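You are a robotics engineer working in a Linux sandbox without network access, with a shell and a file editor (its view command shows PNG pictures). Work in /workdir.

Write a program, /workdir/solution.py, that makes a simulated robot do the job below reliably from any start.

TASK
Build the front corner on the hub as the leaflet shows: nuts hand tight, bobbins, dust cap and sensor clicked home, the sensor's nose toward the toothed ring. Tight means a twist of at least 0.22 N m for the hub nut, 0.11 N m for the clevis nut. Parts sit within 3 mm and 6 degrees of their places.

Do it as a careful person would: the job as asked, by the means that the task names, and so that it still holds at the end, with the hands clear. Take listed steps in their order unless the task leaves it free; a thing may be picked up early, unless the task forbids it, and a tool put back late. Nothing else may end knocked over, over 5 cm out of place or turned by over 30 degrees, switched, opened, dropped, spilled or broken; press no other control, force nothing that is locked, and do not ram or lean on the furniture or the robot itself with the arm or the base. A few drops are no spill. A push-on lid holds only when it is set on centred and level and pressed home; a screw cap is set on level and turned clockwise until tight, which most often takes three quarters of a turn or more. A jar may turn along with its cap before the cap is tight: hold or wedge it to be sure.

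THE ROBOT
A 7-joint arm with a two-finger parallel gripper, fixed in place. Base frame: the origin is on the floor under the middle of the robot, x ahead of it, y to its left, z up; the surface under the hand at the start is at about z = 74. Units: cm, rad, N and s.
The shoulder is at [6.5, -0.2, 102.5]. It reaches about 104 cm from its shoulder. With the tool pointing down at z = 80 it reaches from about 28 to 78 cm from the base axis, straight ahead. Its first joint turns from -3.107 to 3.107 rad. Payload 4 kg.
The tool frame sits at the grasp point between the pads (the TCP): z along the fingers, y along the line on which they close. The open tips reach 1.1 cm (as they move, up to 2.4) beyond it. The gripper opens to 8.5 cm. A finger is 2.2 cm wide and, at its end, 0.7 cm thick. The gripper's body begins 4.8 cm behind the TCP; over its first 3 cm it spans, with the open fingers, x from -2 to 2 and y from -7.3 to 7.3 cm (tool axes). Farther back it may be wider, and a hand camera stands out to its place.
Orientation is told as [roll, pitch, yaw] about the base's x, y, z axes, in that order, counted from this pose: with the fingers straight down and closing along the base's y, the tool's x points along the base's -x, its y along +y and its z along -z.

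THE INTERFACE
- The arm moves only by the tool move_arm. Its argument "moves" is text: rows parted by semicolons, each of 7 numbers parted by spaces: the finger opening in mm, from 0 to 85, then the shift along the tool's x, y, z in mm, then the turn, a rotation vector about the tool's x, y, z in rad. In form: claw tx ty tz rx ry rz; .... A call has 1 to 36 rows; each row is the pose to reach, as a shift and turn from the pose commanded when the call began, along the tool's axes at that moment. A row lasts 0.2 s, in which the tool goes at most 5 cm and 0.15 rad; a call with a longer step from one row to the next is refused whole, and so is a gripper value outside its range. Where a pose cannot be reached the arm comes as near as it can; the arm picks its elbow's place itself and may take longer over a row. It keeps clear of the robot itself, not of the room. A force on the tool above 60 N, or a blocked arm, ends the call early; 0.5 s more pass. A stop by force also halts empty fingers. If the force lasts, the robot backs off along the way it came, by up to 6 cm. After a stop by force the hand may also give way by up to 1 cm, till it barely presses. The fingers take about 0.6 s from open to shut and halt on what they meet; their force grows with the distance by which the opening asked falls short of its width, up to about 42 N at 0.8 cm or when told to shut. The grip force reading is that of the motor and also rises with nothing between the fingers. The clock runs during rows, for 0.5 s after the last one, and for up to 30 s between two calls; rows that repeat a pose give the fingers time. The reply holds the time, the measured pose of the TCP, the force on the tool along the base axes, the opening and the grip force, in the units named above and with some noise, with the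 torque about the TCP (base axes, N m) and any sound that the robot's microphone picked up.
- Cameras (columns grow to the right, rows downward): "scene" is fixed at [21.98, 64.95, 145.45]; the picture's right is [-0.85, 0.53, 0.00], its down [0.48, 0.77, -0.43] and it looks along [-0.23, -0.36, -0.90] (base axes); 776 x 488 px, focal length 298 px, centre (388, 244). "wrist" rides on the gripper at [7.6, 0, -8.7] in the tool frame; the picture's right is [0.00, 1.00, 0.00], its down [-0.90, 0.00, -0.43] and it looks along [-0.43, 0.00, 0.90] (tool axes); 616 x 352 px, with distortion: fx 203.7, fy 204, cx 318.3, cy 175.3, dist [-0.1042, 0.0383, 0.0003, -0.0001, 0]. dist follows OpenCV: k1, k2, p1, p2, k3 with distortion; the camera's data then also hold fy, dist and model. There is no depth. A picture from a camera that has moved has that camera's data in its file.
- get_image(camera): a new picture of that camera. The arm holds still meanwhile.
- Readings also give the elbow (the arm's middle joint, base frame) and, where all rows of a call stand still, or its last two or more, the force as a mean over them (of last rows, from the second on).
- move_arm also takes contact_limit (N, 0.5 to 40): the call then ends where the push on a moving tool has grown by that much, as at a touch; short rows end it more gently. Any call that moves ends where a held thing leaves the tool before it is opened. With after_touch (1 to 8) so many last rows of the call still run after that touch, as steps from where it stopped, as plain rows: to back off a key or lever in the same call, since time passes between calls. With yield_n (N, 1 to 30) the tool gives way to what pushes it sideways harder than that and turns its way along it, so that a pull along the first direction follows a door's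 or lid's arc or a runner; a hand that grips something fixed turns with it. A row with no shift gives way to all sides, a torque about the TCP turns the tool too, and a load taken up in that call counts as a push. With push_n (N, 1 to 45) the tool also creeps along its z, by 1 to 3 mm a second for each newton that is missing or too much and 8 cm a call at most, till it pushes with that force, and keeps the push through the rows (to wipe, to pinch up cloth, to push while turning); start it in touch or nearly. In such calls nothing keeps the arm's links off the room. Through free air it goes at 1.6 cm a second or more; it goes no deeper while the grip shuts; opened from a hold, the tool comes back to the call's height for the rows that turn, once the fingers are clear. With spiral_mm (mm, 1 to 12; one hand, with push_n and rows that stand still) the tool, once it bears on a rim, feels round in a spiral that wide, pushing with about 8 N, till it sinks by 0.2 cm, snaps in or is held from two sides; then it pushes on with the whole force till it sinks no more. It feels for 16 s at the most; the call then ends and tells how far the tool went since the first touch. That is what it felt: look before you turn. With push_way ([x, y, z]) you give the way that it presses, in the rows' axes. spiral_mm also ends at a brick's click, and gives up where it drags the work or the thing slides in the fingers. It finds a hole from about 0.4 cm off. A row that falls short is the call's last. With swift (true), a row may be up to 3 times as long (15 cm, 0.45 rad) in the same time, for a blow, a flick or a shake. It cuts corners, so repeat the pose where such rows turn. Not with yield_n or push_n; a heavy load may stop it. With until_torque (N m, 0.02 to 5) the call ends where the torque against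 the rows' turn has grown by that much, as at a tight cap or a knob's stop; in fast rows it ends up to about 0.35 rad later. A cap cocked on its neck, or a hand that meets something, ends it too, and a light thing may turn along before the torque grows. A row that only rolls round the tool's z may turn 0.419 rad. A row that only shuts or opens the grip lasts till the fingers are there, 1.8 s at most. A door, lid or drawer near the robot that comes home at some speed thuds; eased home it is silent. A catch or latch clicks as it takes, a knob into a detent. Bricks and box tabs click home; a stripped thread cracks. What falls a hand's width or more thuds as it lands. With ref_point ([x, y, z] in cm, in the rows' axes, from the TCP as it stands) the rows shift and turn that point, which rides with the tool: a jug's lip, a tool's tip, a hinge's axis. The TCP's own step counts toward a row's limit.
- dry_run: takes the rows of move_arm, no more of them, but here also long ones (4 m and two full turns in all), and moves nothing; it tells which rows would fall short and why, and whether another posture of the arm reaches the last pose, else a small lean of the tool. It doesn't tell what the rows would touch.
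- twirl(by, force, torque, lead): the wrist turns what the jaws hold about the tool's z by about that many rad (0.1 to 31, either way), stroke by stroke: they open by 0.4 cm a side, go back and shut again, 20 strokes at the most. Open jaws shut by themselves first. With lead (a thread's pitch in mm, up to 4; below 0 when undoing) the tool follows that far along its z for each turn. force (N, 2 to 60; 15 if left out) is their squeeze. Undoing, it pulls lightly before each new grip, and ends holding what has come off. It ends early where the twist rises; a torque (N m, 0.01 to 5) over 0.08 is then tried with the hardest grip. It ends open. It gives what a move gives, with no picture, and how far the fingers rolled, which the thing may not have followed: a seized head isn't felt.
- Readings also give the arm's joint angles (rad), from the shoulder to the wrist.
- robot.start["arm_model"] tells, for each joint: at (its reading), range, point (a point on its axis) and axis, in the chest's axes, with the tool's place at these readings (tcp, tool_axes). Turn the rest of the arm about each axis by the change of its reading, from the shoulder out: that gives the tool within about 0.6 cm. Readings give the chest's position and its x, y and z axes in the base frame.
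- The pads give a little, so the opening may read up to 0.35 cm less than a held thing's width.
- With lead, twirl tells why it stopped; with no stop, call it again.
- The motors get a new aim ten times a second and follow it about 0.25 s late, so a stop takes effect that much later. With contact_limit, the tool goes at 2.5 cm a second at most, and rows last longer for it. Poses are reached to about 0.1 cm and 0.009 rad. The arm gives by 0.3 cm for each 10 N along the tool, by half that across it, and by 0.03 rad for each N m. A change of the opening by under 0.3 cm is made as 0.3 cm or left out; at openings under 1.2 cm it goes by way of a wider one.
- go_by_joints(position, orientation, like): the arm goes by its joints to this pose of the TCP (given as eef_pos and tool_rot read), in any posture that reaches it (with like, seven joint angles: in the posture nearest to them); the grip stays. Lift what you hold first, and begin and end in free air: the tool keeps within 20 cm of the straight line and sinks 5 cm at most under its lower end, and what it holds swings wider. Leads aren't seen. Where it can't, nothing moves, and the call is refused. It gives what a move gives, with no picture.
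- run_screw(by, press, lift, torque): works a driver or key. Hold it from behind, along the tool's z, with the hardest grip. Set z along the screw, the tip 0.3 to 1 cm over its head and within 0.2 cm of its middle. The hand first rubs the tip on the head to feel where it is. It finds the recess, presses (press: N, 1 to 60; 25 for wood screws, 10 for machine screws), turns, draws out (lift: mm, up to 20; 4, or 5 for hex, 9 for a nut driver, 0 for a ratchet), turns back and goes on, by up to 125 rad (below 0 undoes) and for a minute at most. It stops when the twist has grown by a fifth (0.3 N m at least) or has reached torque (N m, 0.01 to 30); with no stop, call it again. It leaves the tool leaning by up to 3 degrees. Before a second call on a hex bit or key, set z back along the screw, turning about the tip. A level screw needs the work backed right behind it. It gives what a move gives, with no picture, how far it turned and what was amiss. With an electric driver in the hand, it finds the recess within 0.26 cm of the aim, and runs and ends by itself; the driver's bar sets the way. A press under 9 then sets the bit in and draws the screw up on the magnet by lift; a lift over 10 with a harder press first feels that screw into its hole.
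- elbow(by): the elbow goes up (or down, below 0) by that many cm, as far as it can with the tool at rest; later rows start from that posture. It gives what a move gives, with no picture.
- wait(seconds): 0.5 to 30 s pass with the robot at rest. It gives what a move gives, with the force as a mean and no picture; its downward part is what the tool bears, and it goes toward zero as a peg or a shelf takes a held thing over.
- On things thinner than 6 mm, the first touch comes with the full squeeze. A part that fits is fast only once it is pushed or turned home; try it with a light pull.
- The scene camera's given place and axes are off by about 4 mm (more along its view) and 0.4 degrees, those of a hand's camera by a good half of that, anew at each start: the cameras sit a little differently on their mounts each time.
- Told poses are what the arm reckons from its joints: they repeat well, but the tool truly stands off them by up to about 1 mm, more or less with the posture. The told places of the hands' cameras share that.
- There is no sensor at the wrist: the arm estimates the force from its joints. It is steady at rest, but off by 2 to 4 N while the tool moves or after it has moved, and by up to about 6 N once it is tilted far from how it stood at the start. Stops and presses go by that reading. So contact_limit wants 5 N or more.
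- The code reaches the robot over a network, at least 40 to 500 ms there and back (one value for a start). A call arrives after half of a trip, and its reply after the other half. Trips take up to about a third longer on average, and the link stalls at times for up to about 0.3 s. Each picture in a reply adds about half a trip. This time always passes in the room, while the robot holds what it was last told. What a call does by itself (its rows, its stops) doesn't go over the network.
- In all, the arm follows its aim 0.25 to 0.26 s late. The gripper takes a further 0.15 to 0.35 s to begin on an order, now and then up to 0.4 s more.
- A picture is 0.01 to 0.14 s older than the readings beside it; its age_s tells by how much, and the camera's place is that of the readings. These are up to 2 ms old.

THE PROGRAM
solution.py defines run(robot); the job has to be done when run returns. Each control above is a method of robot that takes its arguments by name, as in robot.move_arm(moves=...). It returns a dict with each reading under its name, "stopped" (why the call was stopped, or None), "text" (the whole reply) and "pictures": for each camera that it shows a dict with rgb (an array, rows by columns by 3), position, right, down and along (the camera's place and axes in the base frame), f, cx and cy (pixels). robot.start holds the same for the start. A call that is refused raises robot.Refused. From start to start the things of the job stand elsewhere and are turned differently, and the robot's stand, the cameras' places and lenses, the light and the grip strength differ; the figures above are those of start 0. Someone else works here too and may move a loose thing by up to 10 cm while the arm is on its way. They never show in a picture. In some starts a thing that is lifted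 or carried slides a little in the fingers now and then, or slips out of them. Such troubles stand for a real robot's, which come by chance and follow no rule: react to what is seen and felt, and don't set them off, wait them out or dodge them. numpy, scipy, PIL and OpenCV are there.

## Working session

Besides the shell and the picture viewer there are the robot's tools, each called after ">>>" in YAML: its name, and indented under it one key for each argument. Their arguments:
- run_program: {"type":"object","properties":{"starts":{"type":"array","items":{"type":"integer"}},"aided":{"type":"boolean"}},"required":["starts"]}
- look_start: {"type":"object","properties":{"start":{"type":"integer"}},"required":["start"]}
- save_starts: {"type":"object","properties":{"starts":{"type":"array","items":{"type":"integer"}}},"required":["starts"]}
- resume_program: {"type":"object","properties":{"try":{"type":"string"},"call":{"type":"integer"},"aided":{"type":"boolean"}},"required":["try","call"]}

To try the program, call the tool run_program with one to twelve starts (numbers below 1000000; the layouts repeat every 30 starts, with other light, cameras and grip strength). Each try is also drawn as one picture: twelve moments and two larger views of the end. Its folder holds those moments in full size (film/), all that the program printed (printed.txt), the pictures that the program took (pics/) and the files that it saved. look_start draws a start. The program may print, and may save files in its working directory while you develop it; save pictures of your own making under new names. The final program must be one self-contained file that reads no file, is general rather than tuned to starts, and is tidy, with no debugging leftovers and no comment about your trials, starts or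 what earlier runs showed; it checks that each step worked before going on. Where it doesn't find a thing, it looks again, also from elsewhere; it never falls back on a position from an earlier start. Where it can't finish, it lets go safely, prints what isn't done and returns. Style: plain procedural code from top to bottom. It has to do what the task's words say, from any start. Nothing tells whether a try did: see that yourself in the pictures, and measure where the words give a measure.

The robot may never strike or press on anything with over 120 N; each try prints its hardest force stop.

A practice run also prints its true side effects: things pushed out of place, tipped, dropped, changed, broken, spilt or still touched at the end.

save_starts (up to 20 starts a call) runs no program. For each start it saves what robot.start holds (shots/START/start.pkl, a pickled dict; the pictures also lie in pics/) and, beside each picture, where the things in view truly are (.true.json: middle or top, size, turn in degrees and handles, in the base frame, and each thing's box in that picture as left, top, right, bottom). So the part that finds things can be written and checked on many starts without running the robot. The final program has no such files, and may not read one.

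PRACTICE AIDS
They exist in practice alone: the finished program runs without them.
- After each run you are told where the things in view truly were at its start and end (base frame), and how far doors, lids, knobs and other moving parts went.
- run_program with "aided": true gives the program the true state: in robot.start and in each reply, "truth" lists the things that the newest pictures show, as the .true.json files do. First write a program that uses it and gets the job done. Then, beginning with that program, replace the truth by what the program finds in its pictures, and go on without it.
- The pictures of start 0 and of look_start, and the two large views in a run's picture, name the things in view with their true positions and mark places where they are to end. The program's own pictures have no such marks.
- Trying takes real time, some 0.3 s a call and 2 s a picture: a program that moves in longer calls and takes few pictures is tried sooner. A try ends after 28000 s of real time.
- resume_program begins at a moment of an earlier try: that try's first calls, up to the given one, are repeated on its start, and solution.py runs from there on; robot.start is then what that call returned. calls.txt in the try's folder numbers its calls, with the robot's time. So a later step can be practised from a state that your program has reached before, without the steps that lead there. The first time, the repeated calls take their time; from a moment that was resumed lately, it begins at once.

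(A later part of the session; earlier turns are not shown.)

```bash
cd /workdir && cat src/70_pick.py src/80_place.py src/90_run.py
```

```text
# ---------------------------------------------------------------- taking a part

# The width between the pads, the height of the fingertips over the part's underside, and the
# directions, in the part's frame, in which the camera's side of the hand may point.
ANY_WAY, ON_FLATS, LENGTHWISE = range(0, 360, 15), range(30, 360, 60), (0, 180)
GRIPS = {
    'brake disc': (34.5, -4, range(0, 360, 30)),
    'upright': (71.3, 17, [way + aside for way in LENGTHWISE for aside in (0, -15, 15, -30, 30)]),
    'bobbin': (19, 11.5, ANY_WAY),
    'shim': (66, -3, LENGTHWISE),
    'spacer': (38.7, 2, ANY_WAY),
    'hub nut': (41, 2, ON_FLATS),
    'dust cap': (32, 2, ANY_WAY),
    'clevis': (66, 2, LENGTHWISE),
    'seal ring': (50, 2.5, ANY_WAY),
    'toothed ring': (56, 2, ANY_WAY),
    'bearing': (55, 2, ANY_WAY),
    'sensor': (15.8, 16, LENGTHWISE),
    'clevis nut': (13.8, 2, ON_FLATS),
}
DISC_BAND = 72.75
SEAL_SQUEEZED = 43.0
IMPOSSIBLE = 100.0


def room(things, tool, opening):
    """How far the hand in this pose, and on its way down to it, stays from these bodies, up to 12 mm."""
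    points, least = apply(tool, hand_points(opening)), 12.0
    for model, T in things:
        if norm((T - tool)[:2, 3]) < 1.5 * model['reach'] + 130:
            x, y, z = apply(inv(T), points).T
            for shape, _, top, _ in model['layers']:
                least = np.min(shape(x, y)[z < top + 0.5], initial=least)
    return least


def grips_on(kind, T):
    """The tool poses that grip a part: upright where the arm reaches, else tilted about the closing line."""
    width, tips, ways = GRIPS[kind]
    for yaw in np.radians(ways):
        for aside in (-DISC_BAND, DISC_BAND) if kind == 'brake disc' else (0,):
            middle = flat(*T[:3, 3], yaw_of(T) + yaw) @ flat(y=aside)
            for tilt in np.arange(0, 0.8, 0.03):
                corner = tips + 11 * np.sin(tilt) * np.sign(tips)
                tool = middle @ hand_at((5 * np.tan(tilt), 0, corner), 0, tilt) @ flat(z=-tip_reach(width))
                if reachable(tool):
                    yield tool
                    break


def awkwardness(tool, opening, things):
    cramped = 12 - room(things, tool, opening)
    return (wrist_turn(tool) ** 2 / 3 + 6 * lean_of(tool) + cramped ** 2 / 12
            + IMPOSSIBLE * (not reachable(tool) or cramped > 14.5))


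def seatings(job, step, held):
    """The tool poses that would put a part, held like this, on its seat."""
    repeats = KINDS[step['kind']][1] or 24
    return [job[step['base']] @ step['seat'] @ flat(yaw=2 * PI * k / repeats) @ inv(held) for k in range(repeats)]


def plan_seating(job, step, held):
    """The least awkward tool pose that seats a held part, and how awkward it is."""
    best, opening = (np.inf, None), GRIPS[step['kind']][0] + 4
    rim = MODELS[step['kind']]['points'][::8] * (1.3, 1.3, 1)
    for tool in sorted(seatings(job, step, held), key=lambda tool: abs(wrist_turn(tool))):
        if wrist_turn(tool) ** 2 / 3 < best[0]:
            cost = awkwardness(shifted(tool, (step['short'] + 5) * UP), opening, job['fixtures'])
            hover = shifted(tool, (step['entry'] + 3) * UP)
            cost += 10 * hidden(apply(hover @ held, rim), (hover @ CAMERA_ON_TOOL)[:3, 3], job['fixtures'][:1]).mean()
            best = min(best, (cost, tool), key=lambda plan: plan[0])
    return best


def plan_grip(job, part, step):
    """The tool pose and the opening for taking a part so that it can also be seated."""
    kind, things, plans = part['kind'], obstacles(job, part), []
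    for tool in grips_on(kind, part['pose']):
        detour = norm((tool - job['tool'])[:2, 3]) / 100 + abs(wrap(yaw_of(tool) - yaw_of(job['tool']))) / 2
        for play in (16, 8):
            opening = min(GRIPS[kind][0] + play, 85)
            plans.append((awkwardness(tool, opening, things) + detour + 16 / play, tool, opening))
    if not plans:
        raise Setback(f'the {kind} is out of reach')
    best = np.inf, None, None
    for cost, tool, opening in sorted(plans, key=lambda plan: plan[0]):
        if cost < best[0]:
            cost += min(plan_seating(job, step, inv(tool) @ part['pose'])[0], IMPOSSIBLE / 2)
            best = min(best, (cost, tool, opening), key=lambda plan: plan[0])
    dbg('    plan', kind, round(best[0], 1), 'lean', round(lean_of(best[1]), 2), best[2])  # DEV
    return best[1:]


def look_closely(job, part):
    """Measures a loose part anew from the present pose."""
    view = look(job)
    found = sightings(part['kind'], view, part['pose'][:3, 3], 110, job['fixtures'] + loose_bodies(job, part))
    dbg('    close', part['kind'], [(round(s, 2), twist_between(part['pose'], T).round(2)) for s, T in found[:2]])  # DEV
    if not found or found[0][0] < 0.4:
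        job['mistaken'].append(part)
        raise Setback(f"the {part['kind']} is not where it was seen")
    part['pose'] = found[0][1]
    view['fits'].append((part['kind'], part['pose']))  # DEV


def take(job, part, step):
    """Grips a loose part. job['held'] is then its pose in the tool's frame."""
    kind = part['kind']
    tool, job['claw'] = plan_grip(job, part, step)
    for _ in range(4):
        travel(job, shifted(tool, 55 * UP))
        look_closely(job, part)
        before, (tool, job['claw']) = tool, plan_grip(job, part, step)
        if norm((tool - before)[:3, 3]) < 10 and abs(wrap(yaw_of(tool) - yaw_of(before))) < 0.6:
            break
    move(job, shifted(tool, 50 * UP), shifted(tool, 35 * UP))
    move(job, shifted(tool, 22 * UP), step=10)
    lower(job, job['tool'][2, 3] - tool[2, 3], 8)
    dbg('    miss', twist_between(tool, job['tool']) * [1, 1, 1, 1e3, 1e3, 1e3])  # DEV
    if job['tool'][2, 3] > tool[2, 3] + 3:
        raise Setback(f'the fingers met something on their way to the {kind}')
    set_claw(job, SEAL_SQUEEZED if kind == 'seal ring' else 0)
    if not gripping(job, kind):
        raise Setback(f'the fingers did not close well on the {kind}')
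    job['held'] = inv(tool) @ part['pose']
    job['held'][[0, 2], 3] = (inv(job['tool']) @ part['pose'])[[0, 2], 3]
    job['loose'], job['taken'] = [other for other in job['loose'] if other is not part], part


def gripping(job, kind):
    width = GRIPS[kind][0]
    return (SEAL_SQUEEZED if kind == 'seal ring' else width) - 5 < job['opening'] < width + 3


def measure_held(job, kind, view):
    """Finds how the part lies in the fingers now; it may have slid or turned between the pads."""
    model, held = MODELS[kind], job['held']
    if kind == 'seal ring':
        shape, *rest = model['layers'][0]
        model = body(30, (lambda x, y: shape(x / 1.02, y * GRIPS[kind][0] / job['opening']), *rest))
        held = held @ flat(yaw=yaw_of(held))
    own = [dict(view, camera=inv(view['tool']) @ view['camera'])]
    loosely, closely = (4, 0.5, 2, 0.02, 0.15, 0.2), (2, 0.4, 0.3, 0.005, 0.008, 0.1)
    seen, agreement = fit(model, held, own, loosely)
    if agreement < 0.85:
        slides = [pose((x, 0, 15), (0, turn, 0)) @ flat(z=-15) for x in (-12, -6, 0, 6, 12) for turn in (-0.3, 0, 0.3)]
        guesses = [slide @ held for slide in slides] + [held @ flat(yaw=turn) for turn in (-0.2, 0.2)]
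        seen, agreement = max((fit(model, guess, own, loosely) for guess in guesses), key=lambda result: result[1])
    change = twist_between(held, seen)
    dbg('    held', kind, round(agreement, 2), change * [1, 1, 1, 1e3, 1e3, 1e3], seen[:3, 3])  # DEV
    view['fits'].append((kind, view['tool'] @ seen)); view['held'] = held  # DEV
    if agreement < 0.6 or not gripping(job, kind):
        raise Setback(f'the {kind} is not in the fingers as it was')
    unslid, support = fit(model, nudged(held, change * (0, 0, 0, 0, 0, 1)), own, closely, 2.5)
    dbg('      closely', round(support, 2), twist_between(held, unslid) * [1, 1, 1, 1e3, 1e3, 1e3])  # DEV
    return unslid if support > agreement - 0.08 and norm((unslid - held)[:3, 3]) < 1.2 else seen


def let_go(job, kind):
    """Opens the fingers a little and draws them up past the part."""
    set_claw(job, GRIPS[kind][0] + (4.5 if kind == 'brake disc' else 8))
    away = (job['aim'] - job['aim'] @ job['held'])[:3, 3] * (1, 1, 0) * 0.03 * (kind == 'brake disc')
    job['held'] = None
    move(job, shifted(job['aim'], away + 5 * UP), shifted(job['aim'], away + 28 * UP), step=10)


def free_place(job, kind):
    """A pose on the bare bench, well within the arm's reach, at which the held part can be laid down."""
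    things, grip = obstacles(job), inv(job['held'])
    places = [job['hub'] @ flat(along, outward, 0, yaw) for along in range(-400, 560, 30)
              for outward in range(-180, 121, 30) for yaw in np.arange(0, 2 * PI, PI / 8)]
    for T in sorted(places, key=lambda T: abs(norm(T[:2, 3] - SHOULDER[:2]) - 500) / 50 + wrist_turn(T @ grip) ** 2):
        rim = apply(T, MODELS[kind]['points'])
        if (apply(inv(job['hub']), rim)[:, 1].min() > -205 and not covered(things, rim, 20).any()
                and awkwardness(T @ grip, 85, things) < 8):
            return T
    return job['taken']['pose']


def lay_down(job, kind):
    """Puts the held part back on its rest, or else on the bench, to be taken anew."""
    place = job['taken']['pose'] if kind in RESTS else free_place(job, kind)
    travel(job, shifted(place @ inv(job['held']), 45 * UP))
    job['held'] = measure_held(job, kind, look(job))
    settle(job, shifted(place @ inv(job['held']), 16 * UP), job['held'])
    lower(job, 20)
    let_go(job, kind)
    job['loose'].insert(0, dict(kind=kind, pose=place))


# ---------------------------------------------------------------- fitting a part

PALM_OVER_SPINDLE = 88.0  # the TCP's least height over the bench while the spindle is between the fingers


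def measure_base(job, step, view, hiding):
    """The pose of what the part is fitted to, as this very view shows it."""
    model = MODELS.get(step['base'], HUB)
    others = [thing for thing in job['fixtures'] if thing[0] is not model and thing[0] is not LEAFLET]
    seen, agreement = fit(model, job[step['base']], [view], (1, 1, 0.2, 0, 0, 0.01), 2.5, others + hiding)
    dbg('    base', round(agreement, 2), (twist_between(pose(), inv(job[step['base']]) @ seen) * [1, 1, 1, 1e3, 1e3, 1e3])[[0, 1, 2, 5]])  # DEV
    view['fits'].append((step['base'], seen))  # DEV
    return seen if agreement > 0.6 else job[step['base']]


def line_up(job, step):
    """Brings the held part just above where it engages. Returns the tool pose that would seat it."""
    kind = step['kind']
    tightest = pose((110, 0, 13) if kind == 'upright' else (0, 0, 0))
    for turn in range(5):
        view = look(job)
        held = measure_held(job, kind, view)
        if norm((held - job['held'])[:3, 3]) > 1.5 or norm(twist_between(job['held'], held)[3:5]) > 0.06:
            job['held'] = held
        seen = {**job, step['base']: measure_base(job, step, view, [(MODELS[kind], view['tool'] @ held)])}
        tool = min(seatings(seen, step, held), key=lambda T: norm(twist_between(job['tool'], T)[3:]))
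        if awkwardness(shifted(tool, (step['short'] + 5) * UP), job['opening'] + 4, job['fixtures']) >= IMPOSSIBLE:
            raise Setback(f'the {kind} cannot be fitted the way it is held')
        if kind == 'brake disc':
            tips = flat(z=held[2, 3])  # leaning outward keeps the hand's knuckle off the spindle
            tool = tool @ tips @ pose(turn=(-0.02 * np.sign(held[1, 3]), 0, 0)) @ inv(tips)
        goal = shifted(tool, (step['entry'] + 3) * UP)
        miss = twist_between(goal @ held @ tightest, job['tool'] @ held @ tightest)
        dbg('    off', miss * [1, 1, 1, 1e3, 1e3, 1e3])  # DEV
        if norm(miss[:2]) < 0.4 + 0.1 * turn and abs(miss[2]) < 1.5 and norm(miss[3:]) < 0.02:
            break
        if settle(job, goal, held @ tightest) and norm(miss[3:]) < 0.03 and kind != 'brake disc':
            break
    return tool, held


def slide_on(job, step, tool, feeling):
    """Lowers the lined-up part, if need be feeling for the way in. Tells whether it went on."""
    floor = job['bench'] + PALM_OVER_SPINDLE * (step['kind'] != 'bobbin')
    enough = max(tool[2, 3] + step['short'], floor)
    for limit in (6, 10):
        if job['tool'][2, 3] > enough + 1.5:
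            lower(job, job['aim'][2, 3] - max(enough - 4, floor), limit)
            dbg('    left', round(job['tool'][2, 3] - enough, 1))  # DEV
    if feeling and job['tool'][2, 3] > enough + 1.5:
        send(job, [job['aim']] * 4, push_n=8, spiral_mm=3)
        dbg('    left', round(job['tool'][2, 3] - enough, 1))  # DEV
        send(job, [job['tool']] * 2)
        if job['tool'][2, 3] > enough + 1.5:
            return slide_on(job, step, tool, False)
    return job['tool'][2, 3] < enough + 1.5


def put_on(job, step):
    """Brings the held part onto its seat, or as far as it goes without a push or a turn. Returns the seat."""
    kind = step['kind']
    cost, tool = plan_seating(job, step, job['held'])
    if cost >= IMPOSSIBLE:
        raise Setback(f'the {kind} has to be taken another way')
    travel(job, shifted(tool, (step['entry'] + 18) * UP), 30 if kind == 'brake disc' else 42)
    job['clicked'] = False
    for attempt in range(4):
        tool, held = line_up(job, step)
        if kind == 'brake disc' or slide_on(job, step, tool, attempt > 0):
            return tool @ held
        move(job, shifted(job['tool'], (tool - job['tool'])[2, 3] * UP + (step['entry'] + 15) * UP), step=8)
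    raise Setback(f'the {kind} does not go on')


def click_home(job, step, seat):
    """Presses on the part's top with shut fingers until it clicks."""
    kind = step['kind']
    tool = hand_at(seat[:3, 3] + (MODELS[kind]['height'] + tip_reach(0)) * UP, yaw_of(job['aim']))
    set_claw(job, 0)
    move(job, shifted(tool, 6 * UP), step=10)
    lower(job, 10)
    dbg('    top at', round(job['tool'][2, 3] - tool[2, 3], 1))  # DEV
    if abs(job['tool'][2, 3] - tool[2, 3] - 1) < 3:
        for force in (20, 33, 45):
            if not job['clicked']:
                send(job, [job['aim']] * 6, push_n=force)
        for _ in range(3):
            if not job['clicked']:
                send(job, [shifted(job['aim'], -2 * UP)] * 3)
    dbg('    top at', round(job['tool'][2, 3] - tool[2, 3], 1))  # DEV
    move(job, shifted(tool, 10 * UP), step=15)
    if not job['clicked']:
        raise Setback(f'the {kind} did not click')


def screw_down(job, step, seat):
    """Runs the nut down from the top of its thread and tightens it."""
    kind = step['kind']
    (pitch, torque), (width, tips, _) = THREADS[kind], GRIPS[kind]
    set_claw(job, width + 8)
    job['held'], left = None, step['short']
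    for _ in range(8):
        tool = hand_at(seat[:3, 3] + (max(left, 0) + tips + tip_reach(width)) * UP, yaw_of(job['tool']))
        send(job, [shifted(tool, 3 * UP)] * 2 + [tool] * 3)
        reply = note(job, job['robot'].twirl(by=10 * PI / 3, force=15, torque=torque, lead=pitch))
        job['claw'], left = job['opening'], left - reply['fingers rolled'] * pitch / (2 * PI)
        dbg('    left', round(left, 2))  # DEV
        if reply['stopped']:
            break
    job['claw'] = width + 20
    send(job, [job['aim']] * 3 + [shifted(job['aim'], rise * UP) for rise in (8, 20, 50, 90)])
    take_posture(job, hand_at(job['aim'][:3, 3], bearing_of(seat[:3, 3])))
    if 'torque asked' not in (reply['stopped'] or ''):
        raise Setback(f'the {kind} did not come tight')


def inspect(job, step, expected):
    """Looks whether the part sits on its seat. Returns its pose."""
    kind, seat = step['kind'], job[step['base']] @ step['seat']
    job['claw'] = 85 if kind == 'brake disc' else max(job['claw'], 45)
    move(job, shifted(job['aim'], (max(seat[2, 3] + 85, job['bench'] + 165) - job['aim'][2, 3]) * UP))
    view = look(job)
    turns = (0, 0.35, 0.7) if kind in THREADS else (0,)
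    seen, agreement = max((fit(MODELS[kind], expected @ flat(z=z, yaw=yaw), [view], (0.7, 0.7, 3, 0.02, 0.02, 0.15), 4,
                               job['fixtures']) for z in (0, 4, 8) for yaw in turns), key=lambda result: result[1])
    off = apply(inv(seat), seen[:3, 3])
    dbg('RES', kind, round(agreement, 2), off, 'lean', round(lean_of(seen), 3), 'yaw', round(wrap(yaw_of(inv(seat) @ seen), 2 * PI / (KINDS[kind][1] or 1)), 3))  # DEV
    view['fits'].append((kind, seen))  # DEV
    allowed = 2.5 + 6 * (kind in ('seal ring', 'bearing'))  # the next part presses these down
    turned = abs(wrap(yaw_of(inv(seat) @ seen))) * (kind == 'sensor')
    if agreement < 0.6 or norm(off) > allowed or max(lean_of(seen), turned) > 0.08:
        if agreement > 0.6 and norm(off) < allowed + 1.5: dbg('DOUBT'); return seen  # DEV
        raise Setback(f'the {kind} does not sit on its seat')
    return seen


# ---------------------------------------------------------------- the job

def prepare(job):
    """Measures the hub and the camera, and finds the parts."""
    views = circle_hub(job)
    calibrate(job, views)
    job['fixtures'] = [(HUB, job['hub'])]
    bench_views = survey(job)
    calibrate(job, views + bench_views)
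    job['fixtures'] = [(HUB, job['hub'])] + spot_leaflet(job, bench_views[3:])
    take_stock(job, bench_views)


def find_part(job, kind):
    if not any(part['kind'] == kind for part in job['loose']):
        take_stock(job, survey(job))
    for part in job['loose']:
        if part['kind'] == kind:
            return part
    raise Setback(f'no {kind} is to be seen')


def fit_part(job, step):
    kind = step['kind']
    take(job, find_part(job, kind), step)
    seat = put_on(job, step)
    if kind in THREADS:
        screw_down(job, step, seat)
    else:
        let_go(job, kind)
    if kind in CLICKING:
        click_home(job, step, seat)
    seen = inspect(job, step, seat)
    job['fixtures'].append((MODELS[kind], seen))
    if kind == 'upright':
        job['upright'] = flat(*seen[:2, 3], seat[2, 3], yaw_of(seen))


def regroup(job, kind):
    """After a setback: lays down a part that is still in the hand, or else forgets where the parts lay."""
    if job['held'] is not None and gripping(job, kind):
        lay_down(job, kind)
    else:
        job['held'], job['loose'] = None, []
        set_claw(job, job['opening'] + 8)
        move(job, shifted(job['tool'], 30 * UP), step=10)
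        job['claw'] = 85


def do_step(job, step):
    for attempt in range(3):
        try:
            if attempt:
                regroup(job, step['kind'])
            return fit_part(job, step)
        except (Setback, job['robot'].Refused) as trouble:
            print(f'Setback: {trouble}.')
            dbg('SETBACK', trouble); look(job)  # DEV
    if step['kind'] in ('bobbin', 'sensor', 'dust cap', 'clevis nut'): job['held'] = None; return dbg('NOTE skipped')  # DEV
    raise Setback(f"the {step['kind']} could not be fitted")


def park(job):
    """Takes the open hand up and clear of the work."""
    job['claw'] = 85
    travel(job, hand_at(apply(job['hub'], (0, -90, 260)), yaw_of(job['hub']) + PI / 2))


def run(robot):
    job = {'robot': robot, 'arm': robot.start['arm_model'], 'claw': 85, 'mount': pose(), 'camera shifts': [],
           'joint errors': np.zeros(7), 'to do': list(STEPS), 'loose': [], 'mistaken': [], 'rests': [],
           'surveys': 0, 'held': None, 'clicked': False}
    try:
        note(job, robot.start)
        prepare(job)
        while job['to do']:
            if snap(job, str(len(STEPS) - len(job['to do'])) + ' ' + job['to do'][0]['kind']): break  # DEV
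            do_step(job, job['to do'][0])
            job['to do'].pop(0)
        park(job)
    except (Setback, robot.Refused) as trouble:
        print(f'Stopped: {trouble}.')
    print('Not fitted: ' + ', '.join(step['kind'] for step in job['to do']) if job['to do'] else 'All parts are fitted.')
```

```bash
cd /workdir && cat src/50_hub.py src/60_find.py; cat build.sh dev/devlog.py dev/mk.py R L
```

```text
# ---------------------------------------------------------------- finding the hub, calibrating the camera

def ground_grid(centre, half, cell):
    x, y = np.meshgrid(*[np.arange(-half, half + cell / 2, cell)] * 2)
    return np.stack([x, y, 0 * x], axis=-1) + centre


def from_above(view, grid):
    """The picture laid onto a level grid of points, and where it covers that grid."""
    pixels = project(view, grid)
    return sample(view['image'], pixels), sample(view['clear'], pixels, cv2.INTER_NEAREST) > 0


def spot_hub(view, bench):
    """The rough pose of the hub, from its blue plate and the golden carrier off that plate's middle."""
    grid = ground_grid(SHOULDER * (1, 1, 0) + (bench + 8) * UP, 900, 2)
    image, seen = from_above(view, grid)
    red, green, blue = np.moveaxis(image, 2, 0)
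    mask = cv2.morphologyEx(((blue > 1.3 * red + 5) & (green > red) & seen).astype(np.uint8), cv2.MORPH_OPEN,
                            np.ones((3, 3), np.uint8))
    mask = cv2.morphologyEx(mask, cv2.MORPH_CLOSE, np.ones((5, 5), np.uint8))
    for loop in sorted(cv2.findContours(mask, cv2.RETR_EXTERNAL, cv2.CHAIN_APPROX_SIMPLE)[0],
                       key=cv2.contourArea, reverse=True):
        middle, (length, width), angle = cv2.minAreaRect(loop)
        if length < width:
            length, width, angle = width, length, angle + 90
        if 95 < length < 135 and 70 < width < 100:
            plate = flat(*(grid[0, 0, :2] + 2 * np.array(middle)), bench, np.radians(angle))
            ends = [plate @ flat(yaw=turn) @ flat(-14) for turn in (0, PI)]
            rim = [50 * heading(a) + 45 * UP for a in np.arange(0, 2 * PI, 0.1)]
            return max(ends, key=lambda T: np.mean(from_above(view, apply(T, rim)[None])[0] @ (1, 0, -1) > 0))
    return None


def overhead(place, yaw, height, tilt=0.0):
    """The tool pose that has the camera this high straight over a place."""
    T = hand_at(place, yaw, tilt)
    return shifted(T, place + height * UP - (T @ CAMERA_ON_TOOL)[:3, 3])


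def take_posture(job, T):
    """To this pose with the elbow up and the wrist in the middle of its range."""
    angles = Rotation.from_matrix((T @ pose(turn=(0, PI, 0)))[:3, :3]).as_euler('xyz')
    try:
        note(job, job['robot'].go_by_joints(position=(T[:3, 3] / 10).tolist(), orientation=angles.tolist(),
                                            like=[float(bearing_of(T[:3, 3])), 0.3, 0, 1.5, 0, 1.3, 0]))
    except job['robot'].Refused:
        move(job, T)


def find_hub(job):
    """Brings the camera over the hub. Returns the hub's rough pose and that view."""
    bench = 740.0
    hints = [spot_hub(as_view(job, picture), bench) for picture in job['robot'].start['pictures'].values()]
    places = [T[:3, 3] for T in hints if T is not None]
    places += [SHOULDER * (1, 1, 0) + 520 * heading(a) + bench * UP for a in (0.8, 0, -0.8, -1.6, 1.6)]
    for place in places:
        out = bearing_of(place)
        take_posture(job, overhead(place - 40 * heading(out), out, 400, 0.35))
        view = look(job)
        hub = spot_hub(view, bench)
        if hub is not None:
            hub, agreement = fit(HUB, hub, [view], (10, 10, 10, 0, 0, 0.1), search=6)
            if agreement > 0.6:
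                return hub, view
    raise Setback('the hub was not found')


def circle_hub(job):
    """Finds the hub and looks at it from several sides."""
    job['hub'], view = find_hub(job)
    views = [view]
    place, out = job['hub'][:3, 3], bearing_of(job['hub'][:3, 3])
    for turn, aside, height, tilt in ((-1.7, 15, 265, 0), (1.7, 15, 265, 0), (0, -70, 290, 0.55), (0, 25, 265, 0)):
        move(job, overhead(place + aside * heading(out + turn), out + turn, height, tilt))
        views.append(look(job))
    return views


def calibrate(job, views):
    """From views of the hub: its pose, how the camera sits on its mount and what the joints misread."""
    hub = job['hub']
    stiffness = 1 / np.array([20, 20, 20, 1e-5, 1e-5, 0.1, 3, 3, 8, 0.006, 0.006, 0.006] + [0.002] * 7) ** 2
    arm_slack = np.diag(np.array([0.12, 0.12, 0.12, 0.0004, 0.0004, 0.0003]) ** 2)
    for search in (10, 10, 6, 6, 4, 4, 2.5, 2.5, 1.5, 1.5, 1.5):
        H, agreement = np.diag(stiffness), []
        g = -stiffness * np.r_[np.zeros(6), twist_between(pose(), job['mount']), job['joint errors']]
        for view in views:
            camera = mounted(job, view)['camera']
            chosen = showing(HUB, hub, view)
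            if len(chosen) < 200:
                continue
            A, b, agree = edge_equations(HUB, hub, view, chosen, search, camera[:3, 3])
            shares = np.c_[lever(hub, camera), -np.kron(np.eye(2), camera[:3, :3]),
                           -lever(view['tool'], camera) @ view['effects']]
            eased = shares.T @ np.linalg.inv(np.eye(6) + A.T @ A @ arm_slack) @ A.T
            H, g = H + eased @ A @ shares, g + eased @ b
            agreement.append(agree.mean())
        change = np.linalg.solve(H, g)
        hub, job['mount'] = nudged(hub, change[:6]), job['mount'] @ pose(change[6:9], change[9:12])
        job['joint errors'] = job['joint errors'] + change[12:]
    dbg('hub', hub[:3, 3], np.degrees(yaw_of(hub)).round(2), 'mount', twist_between(pose(), job['mount']) * [1, 1, 1, 1e3, 1e3, 1e3], job['joint errors'] * 1e3, np.array(agreement))  # DEV
    if np.mean(agreement) < 0.7:
        raise Setback('the hub could not be measured')
    job['hub'], job['bench'] = hub, hub[2, 3]
    for view in views:
        mounted(job, view)
    note(job, job['reply'])
    CALLS[0] -= 1  # DEV



# ---------------------------------------------------------------- finding the parts

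def tints(view):
    """Lightness, redness and blueness of each pixel, against the wood in that picture."""
    if 'tints' not in view:
        red, green, blue = np.moveaxis(np.log(view['image'] + 10), 2, 0)
        values = np.stack([green, red - green, blue - green], axis=-1)
        wood = (view['clear'] > 0) & (abs(red - green - 0.27) < 0.17) & (abs(green - blue - 0.33) < 0.17)
        view['tints'] = values - (np.median(values[wood], axis=0) if wood.any() else np.float32((5, 0.2, -0.3)))
    return view['tints']


def coloured(view, colour, points):
    """How much the picture shows this colour at a grid of points, from 0 to 1."""
    pixels = project(view, points)
    margin = np.min(COLOURS[colour](*np.moveaxis(sample(tints(view), pixels), 2, 0)), axis=0)
    return np.clip(0.5 + margin / 0.15, 0, 1) * sample(view['clear'], pixels, cv2.INTER_NEAREST)


def stencil(shape, reach, cell, yaw):
    """A filter that answers to a patch of this shape with nothing like it right around."""
    half = cell * np.ceil((reach + 8) / cell)
    x, y, _ = np.moveaxis(apply(flat(yaw=-yaw), ground_grid(0, half, cell)), 2, 0)
    distance = shape(x, y)
    face, band = distance < 0, (distance > 1.5) & (distance < 6 + cell)
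    return (face / face.sum() - band / band.sum()).astype(np.float32)


def covered(things, points, margin):
    """Which points lie over or under one of these bodies."""
    hit = np.zeros(points.shape[:-1], bool)
    for model, T in things:
        near = norm(points[..., :2] - T[:2, 3]) < 1.42 * model['reach'] + margin
        local = apply(inv(T), points[near])
        hit[near] |= np.any([inside(model, layer, local, margin) for layer in range(len(model['layers']))], axis=0)
    return hit


def spot(kind, view, centre, half, taken, most):
    """Likely poses of a part whose underside lies level with the centre of a square, each with a score."""
    model, (_, repeats, _, colours) = MODELS[kind], KINDS[kind]
    reach = model['reach']
    cell = np.clip(reach / 45, 1.0, 5.0)
    grid = ground_grid(centre, half + reach, cell)
    maps = [coloured(view, colour, grid + layer[2] * UP) for colour, layer in zip(colours, model['layers'])]
    yaws = np.arange(0, 2 * PI / repeats, min(2.5 * cell / reach, 1.6 / repeats)) if repeats else [0.0]
    scores = np.array([sum(weight * cv2.filter2D(image, -1, stencil(layer[0], reach, cell, yaw), borderType=0)
                           for weight, image, layer in zip((1, 0.4), maps, model['layers'])) for yaw in yaws])
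    halo = np.maximum(stencil(ring(reach + 8, reach), reach, cell, 0), 0)
    best = scores.max(axis=0) * np.minimum(cv2.filter2D(coloured(view, 'wood', grid), -1, halo) / 0.8, 1)
    sight = grid - view['camera'][:3, 3]
    best[covered(taken, grid, 6) | covered(taken, grid - sight / sight[..., 2:] * model['layers'][0][2], 6)] = 0
    found = []
    while len(found) < most and best.max() > 0.2:
        at = np.unravel_index(best.argmax(), best.shape)
        found.append((best[at], flat(*grid[at], yaws[scores[:, at[0], at[1]].argmax()])))
        best[norm(grid - grid[at]) < 1.2 * reach] = 0
    return found


def sightings(kind, view, centre, half, taken):
    """Parts of this kind in a view, fitted to their edges; the surest comes first."""
    found = []
    for score, T in spot(kind, view, centre, half, taken, KINDS[kind][0] + 2):
        T, agreement = fit(MODELS[kind], T, [view], (5, 5, 0.5, 0, 0, 0.2), search=4)
        found.append((score * agreement, T))
    return sorted(found, key=lambda sighting: -sighting[0])


def spot_leaflet(job, views):
    """Where the leaflet stands: the wide stretch behind the hub at which the wood gives way to paper."""
    grid = ground_grid(apply(job['hub'], (80, 280, 0)), 420, 4)
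    paper = np.max([coloured(view, 'grey', grid) for view in views], axis=0)
    wood = np.max([coloured(view, 'wood', grid) for view in views], axis=0)
    best = 0.4, None
    for yaw in yaw_of(job['hub']) + np.arange(-0.7, 0.71, 0.025):
        x, y, _ = np.moveaxis(apply(flat(yaw=-yaw), ground_grid(0, 240, 4)), 2, 0)
        sheet, before = box(-210, 210, 0, 16)(x, y) < 0, box(-230, 230, -16, 16)(x, y) < 0
        before &= ~sheet
        score = cv2.filter2D(paper - wood, -1, sheet / sheet.sum() - before / before.sum(), borderType=0) / 2
        if score.max() > best[0]:
            best = score.max(), flat(*grid[np.unravel_index(score.argmax(), score.shape)], yaw)
    return [] if best[1] is None else [(LEAFLET, best[1])]


def rest_under(kind, T, view):
    """The rest that a part is laid out on. The disc's rails show through its hole."""
    turns = [T @ flat(yaw=k * PI / 3) for k in range(3 if kind == 'brake disc' else 1)]
    return RESTS[kind], max(turns, key=lambda turned: len(turns) > 1 and fit(
        RESTS[kind], turned, [view], (1, 1, 0, 0, 0, 0.02), 2.5, [(MODELS[kind], T)])[1])


def listed(parts, kind, T):
    """How often a part of this kind stands in a list at this place."""
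    return sum(part['kind'] == kind and norm((part['pose'] - T)[:2, 3]) < MODELS[kind]['reach'] for part in parts)


def take_stock(job, views):
    """Lists in job['loose'] the parts that are still to be fitted, as these views show them."""
    job['loose'] = []
    for kind in KINDS:
        count = sum(step['kind'] == kind for step in job['to do'])
        taken = job['fixtures'] + loose_bodies(job)
        found = []
        for view in views if count else []:
            below = view['camera'][:3, 3] * (1, 1, 0) + (job['bench'] + KINDS[kind][2]) * UP
            found += [(score, T, view) for score, T in sightings(kind, view, below, 200, taken)]
        dbg(kind, [(round(s, 2), *apply(inv(job['hub']), T[:3, 3])[:2].astype(int).tolist()) for s, T, _ in sorted(found, key=lambda x: -x[0])][:8])  # DEV
        for score, T, view in sorted(found, key=lambda seen: (listed(job['mistaken'], kind, seen[1]), -seen[0])):
            if count and score > 0.15 and not listed(job['loose'], kind, T):
                job['loose'].append(dict(kind=kind, pose=T))
                count -= 1
                if kind in RESTS and not job['surveys']:
                    job['rests'].append(rest_under(kind, T, view))
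    job['surveys'] += 1


def survey(job):
    """Pictures of the whole bench around the hub, each time from somewhat different places."""
    views = []
    shift = (0, 70, -70)[job['surveys'] % 3]
    near = [(along, -110, 290, 0.15) for along in (-280, 50, 380)]
    far = [(along, 80, 330, 0.45) for along in (380, 50, -280)]
    for along, outward, height, tilt in near + far:
        place = apply(job['hub'], (along + shift, outward, 0))
        (move if views else travel)(job, overhead(place, yaw_of(job['hub']) + PI / 2, height, tilt))
        views.append(look(job))
    return views

#!/bin/bash
# build.sh dev [extra files] | final
cd /workdir
if [ "$1" = final ]; then cat src/*.py | grep -v '# DEV$' > solution.py; else shift; cat src/*.py dev/devlog.py "$@" > solution.py; fi
python3 dev/lint.py; python3 -c "import solution" && date
import pickle, sys, os, time, base64
np.set_printoptions(suppress=True, linewidth=220, precision=2, legacy='1.25')
T0 = time.time(); KEPT = []; LOG = open('log.txt', 'w'); CALLS = [0]; STATES = {}
def dbg(*a): print(*a, file=LOG, flush=True)
def where():
    f = sys._getframe(2); names = []
    while f and f.f_code.co_name != 'run' and len(names) < 6:
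        names.append(f.f_code.co_name); f = f.f_back
    return '<'.join([n for n in names if n not in ('note', 'send', 'look')][:2])
def log(job, r):
    known = ('clock', 'eef_pos', 'tool_rot', 'wrist_force', 'ft_torque', 'width', 'grip_force', 'joint', 'elbow:', 'chest', 'mean force')
    extra = ' | '.join(l for l in r['text'].split('\n') if not l.startswith(known))
    extra = extra.replace("the force on the tool changed by as much as was asked; the commanded pose now lies on the row's line, as far along as the tool got", 'touch')
    H = inv(job['hub']) if 'hub' in job else pose()
    f = lambda v, n=1: ','.join(f'{x:.{n}f}' for x in v)
    dbg(f"  #{CALLS[0]} t={r['clock']:.0f} {where()} p={f(apply(H, job['tool'][:3, 3]))} w={wrist_turn(job['tool']):.2f} F={f(H[:3, :3] @ r['wrist_force'])} M={f(H[:3, :3] @ r['ft_torque'], 2)} o={r['width'] * 10:.1f} g={r['grip_force']:.0f} q3={r['joint angles'][2]:.1f} {extra}")
    CALLS[0] += 1
def keep(job, view):
    dbg(f"  #{CALLS[0]} picture {len(KEPT)} {where()}"); CALLS[0] += 1
    view['tag'] = where(); view['fits'] = []; KEPT.append(view)
def dump(job=None):
    out = [{k: (cv2.imencode('.png', x.astype(np.uint8))[1] if k in ('image', 'clear') else x) for k, x in v.items() if k not in ('tints',)} for v in KEPT]
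    pickle.dump(out, open('views.pkl', 'wb')); pickle.dump(STATES, open('states.pkl', 'wb'))
def named():
    return dict(MODELS, hub=HUB, leaflet=LEAFLET, **{'rest ' + k: m for k, m in RESTS.items()})
def snap(job, name, **extra):
    ids = {id(m): k for k, m in named().items()}
    s = {k: v for k, v in job.items() if k not in ('robot', 'reply')}
    for k in ('fixtures', 'rests'): s[k] = [(ids[id(m)], T) for m, T in s[k]]
    s.update(extra); s['calls'] = CALLS[0]
    STATES[name] = pickle.dumps(s); dbg(f'== {name}: resume at call {CALLS[0] - 1} real {time.time() - T0:.0f}')
    return int(name.split()[0]) >= globals().get('STOP', 99)
def restore(robot, blob):
    job = pickle.loads(base64.b64decode(blob)); job['robot'] = robot; aim = job['aim']; CALLS[0] = job['calls'] - 1
    for k in ('fixtures', 'rests'): job[k] = [(named()[n], T) for n, T in job[k]]
    note(job, robot.start)
    if norm((aim - job['tool'])[:3, 3]) < 1: job['aim'] = aim
    return job
_prepare = prepare
def prepare(job):
    if 'BLOB' not in globals(): return _prepare(job)
    job.update(restore(job['robot'], BLOB)); job['to do'] = STEPS[len(STEPS) - len(job['to do']):]
_run = run
def run(robot):
    try: _run(robot)
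    except Setback as e:
        import traceback; dbg(traceback.format_exc()); print('SETBACK', e)
    finally: dump()
# python dev/mk.py run state script : solution.py that resumes from a snapshot
import sys, pickle, base64, glob, os
run = (glob.glob(f'runs/{sys.argv[1]}') or sorted(glob.glob(f'runs/{sys.argv[1]}*')))[-1]
blob = [b for k, b in pickle.load(open(run + '/states.pkl', 'rb')).items() if sys.argv[2] in (k, k.split()[0])][0]
open('/tmp/blob.py', 'w').write(f'BLOB = {base64.b64encode(blob)!r}\n')
os.system('bash build.sh dev /tmp/blob.py ' + ' '.join(sys.argv[3:]))
print('try', os.path.basename(run), 'call', pickle.loads(blob)['calls'] - 1)
#!/bin/bash
# R run : one line per step for each try of that run
python3 - "$@" <<'P'
import sys,glob,re
for d in sorted(glob.glob(f'runs/{sys.argv[1]}*')):
    print('#####',d); out=[]; t=''
    for l in open(d+'/log.txt'):
        l=l.rstrip()
        if m:=re.match(r'  #(\d+) t=(\d+)',l): t=m[1]
        nums=lambda s:[float(x) for x in re.search(r'\[(.*?)\]',s)[1].split()]
        if l.startswith('== '): out.append('\n'+l[3:].split(':')[0]+':')
        elif m:=re.match(r'    close .*?\[\((\d\.\d+)',l): out.append('c'+m[1]) if float(m[1])<.6 else 0
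        elif l.startswith('    held'):
            c=nums(l); a=float(re.search(r' (\d\.\d+) \[',l)[1])
            out.append(f'H{a}[{c[0]:.1f} {c[2]:.1f} {c[4]:.0f} {c[5]:.0f}]' if a<.85 or max(map(abs,c[:3]))>1.2 or max(map(abs,c[3:]))>50 else 'h')
        elif l.startswith('      closely') and out[-1][0]=='H': out.append(f'({l.split()[1]} {nums(l)[0]:.1f})')
        elif l.startswith('    left'): out.append('L'+l.split()[1])
        elif l.startswith('    top at'): out.append('T'+l.split()[2])
        elif l.startswith('RES'):
            c=nums(l); a=re.search(r' (\d\.\d+) \[',l)[1]; m=re.search(r'lean (\S+) yaw (\S+)',l)
            out.append(f'={a}({c[0]:.1f} {c[1]:.1f} {c[2]:.1f})'+(f' lean{m[1]}' if float(m[1])>.025 else '')+(f' yaw{m[2]}' if 'sensor' in l or 'disc' in l else ''))
        elif l.startswith(('SETBACK','DOUBT','NOTE')): out.append(f'#{t} '+l)
        elif 'heard' in l: out.append(re.search(r'heard: ([^|]*)',l)[1].strip())
        if l.startswith('  #') and 'left the tool' not in l and 'stopped' in l and 'touch' not in l and 'torque asked' not in l: out.append(f'#{t} <'+l[l.index('stopped'):][:70]+'>')
    print(' '.join(out).strip()); print(t,[l for l in open(d+'/log.txt') if l.startswith('== ')][-1].split('call')[1].strip())
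P
#!/bin/bash
# L [run] : the log of a run, short
R=$(ls -d runs/$1* | tail -1); echo $R; grep -v 'survey\|calibrate\| picture ' $R/log.txt | cut -c1-${2:-260}; cat $R/printed.txt | tail -5
```

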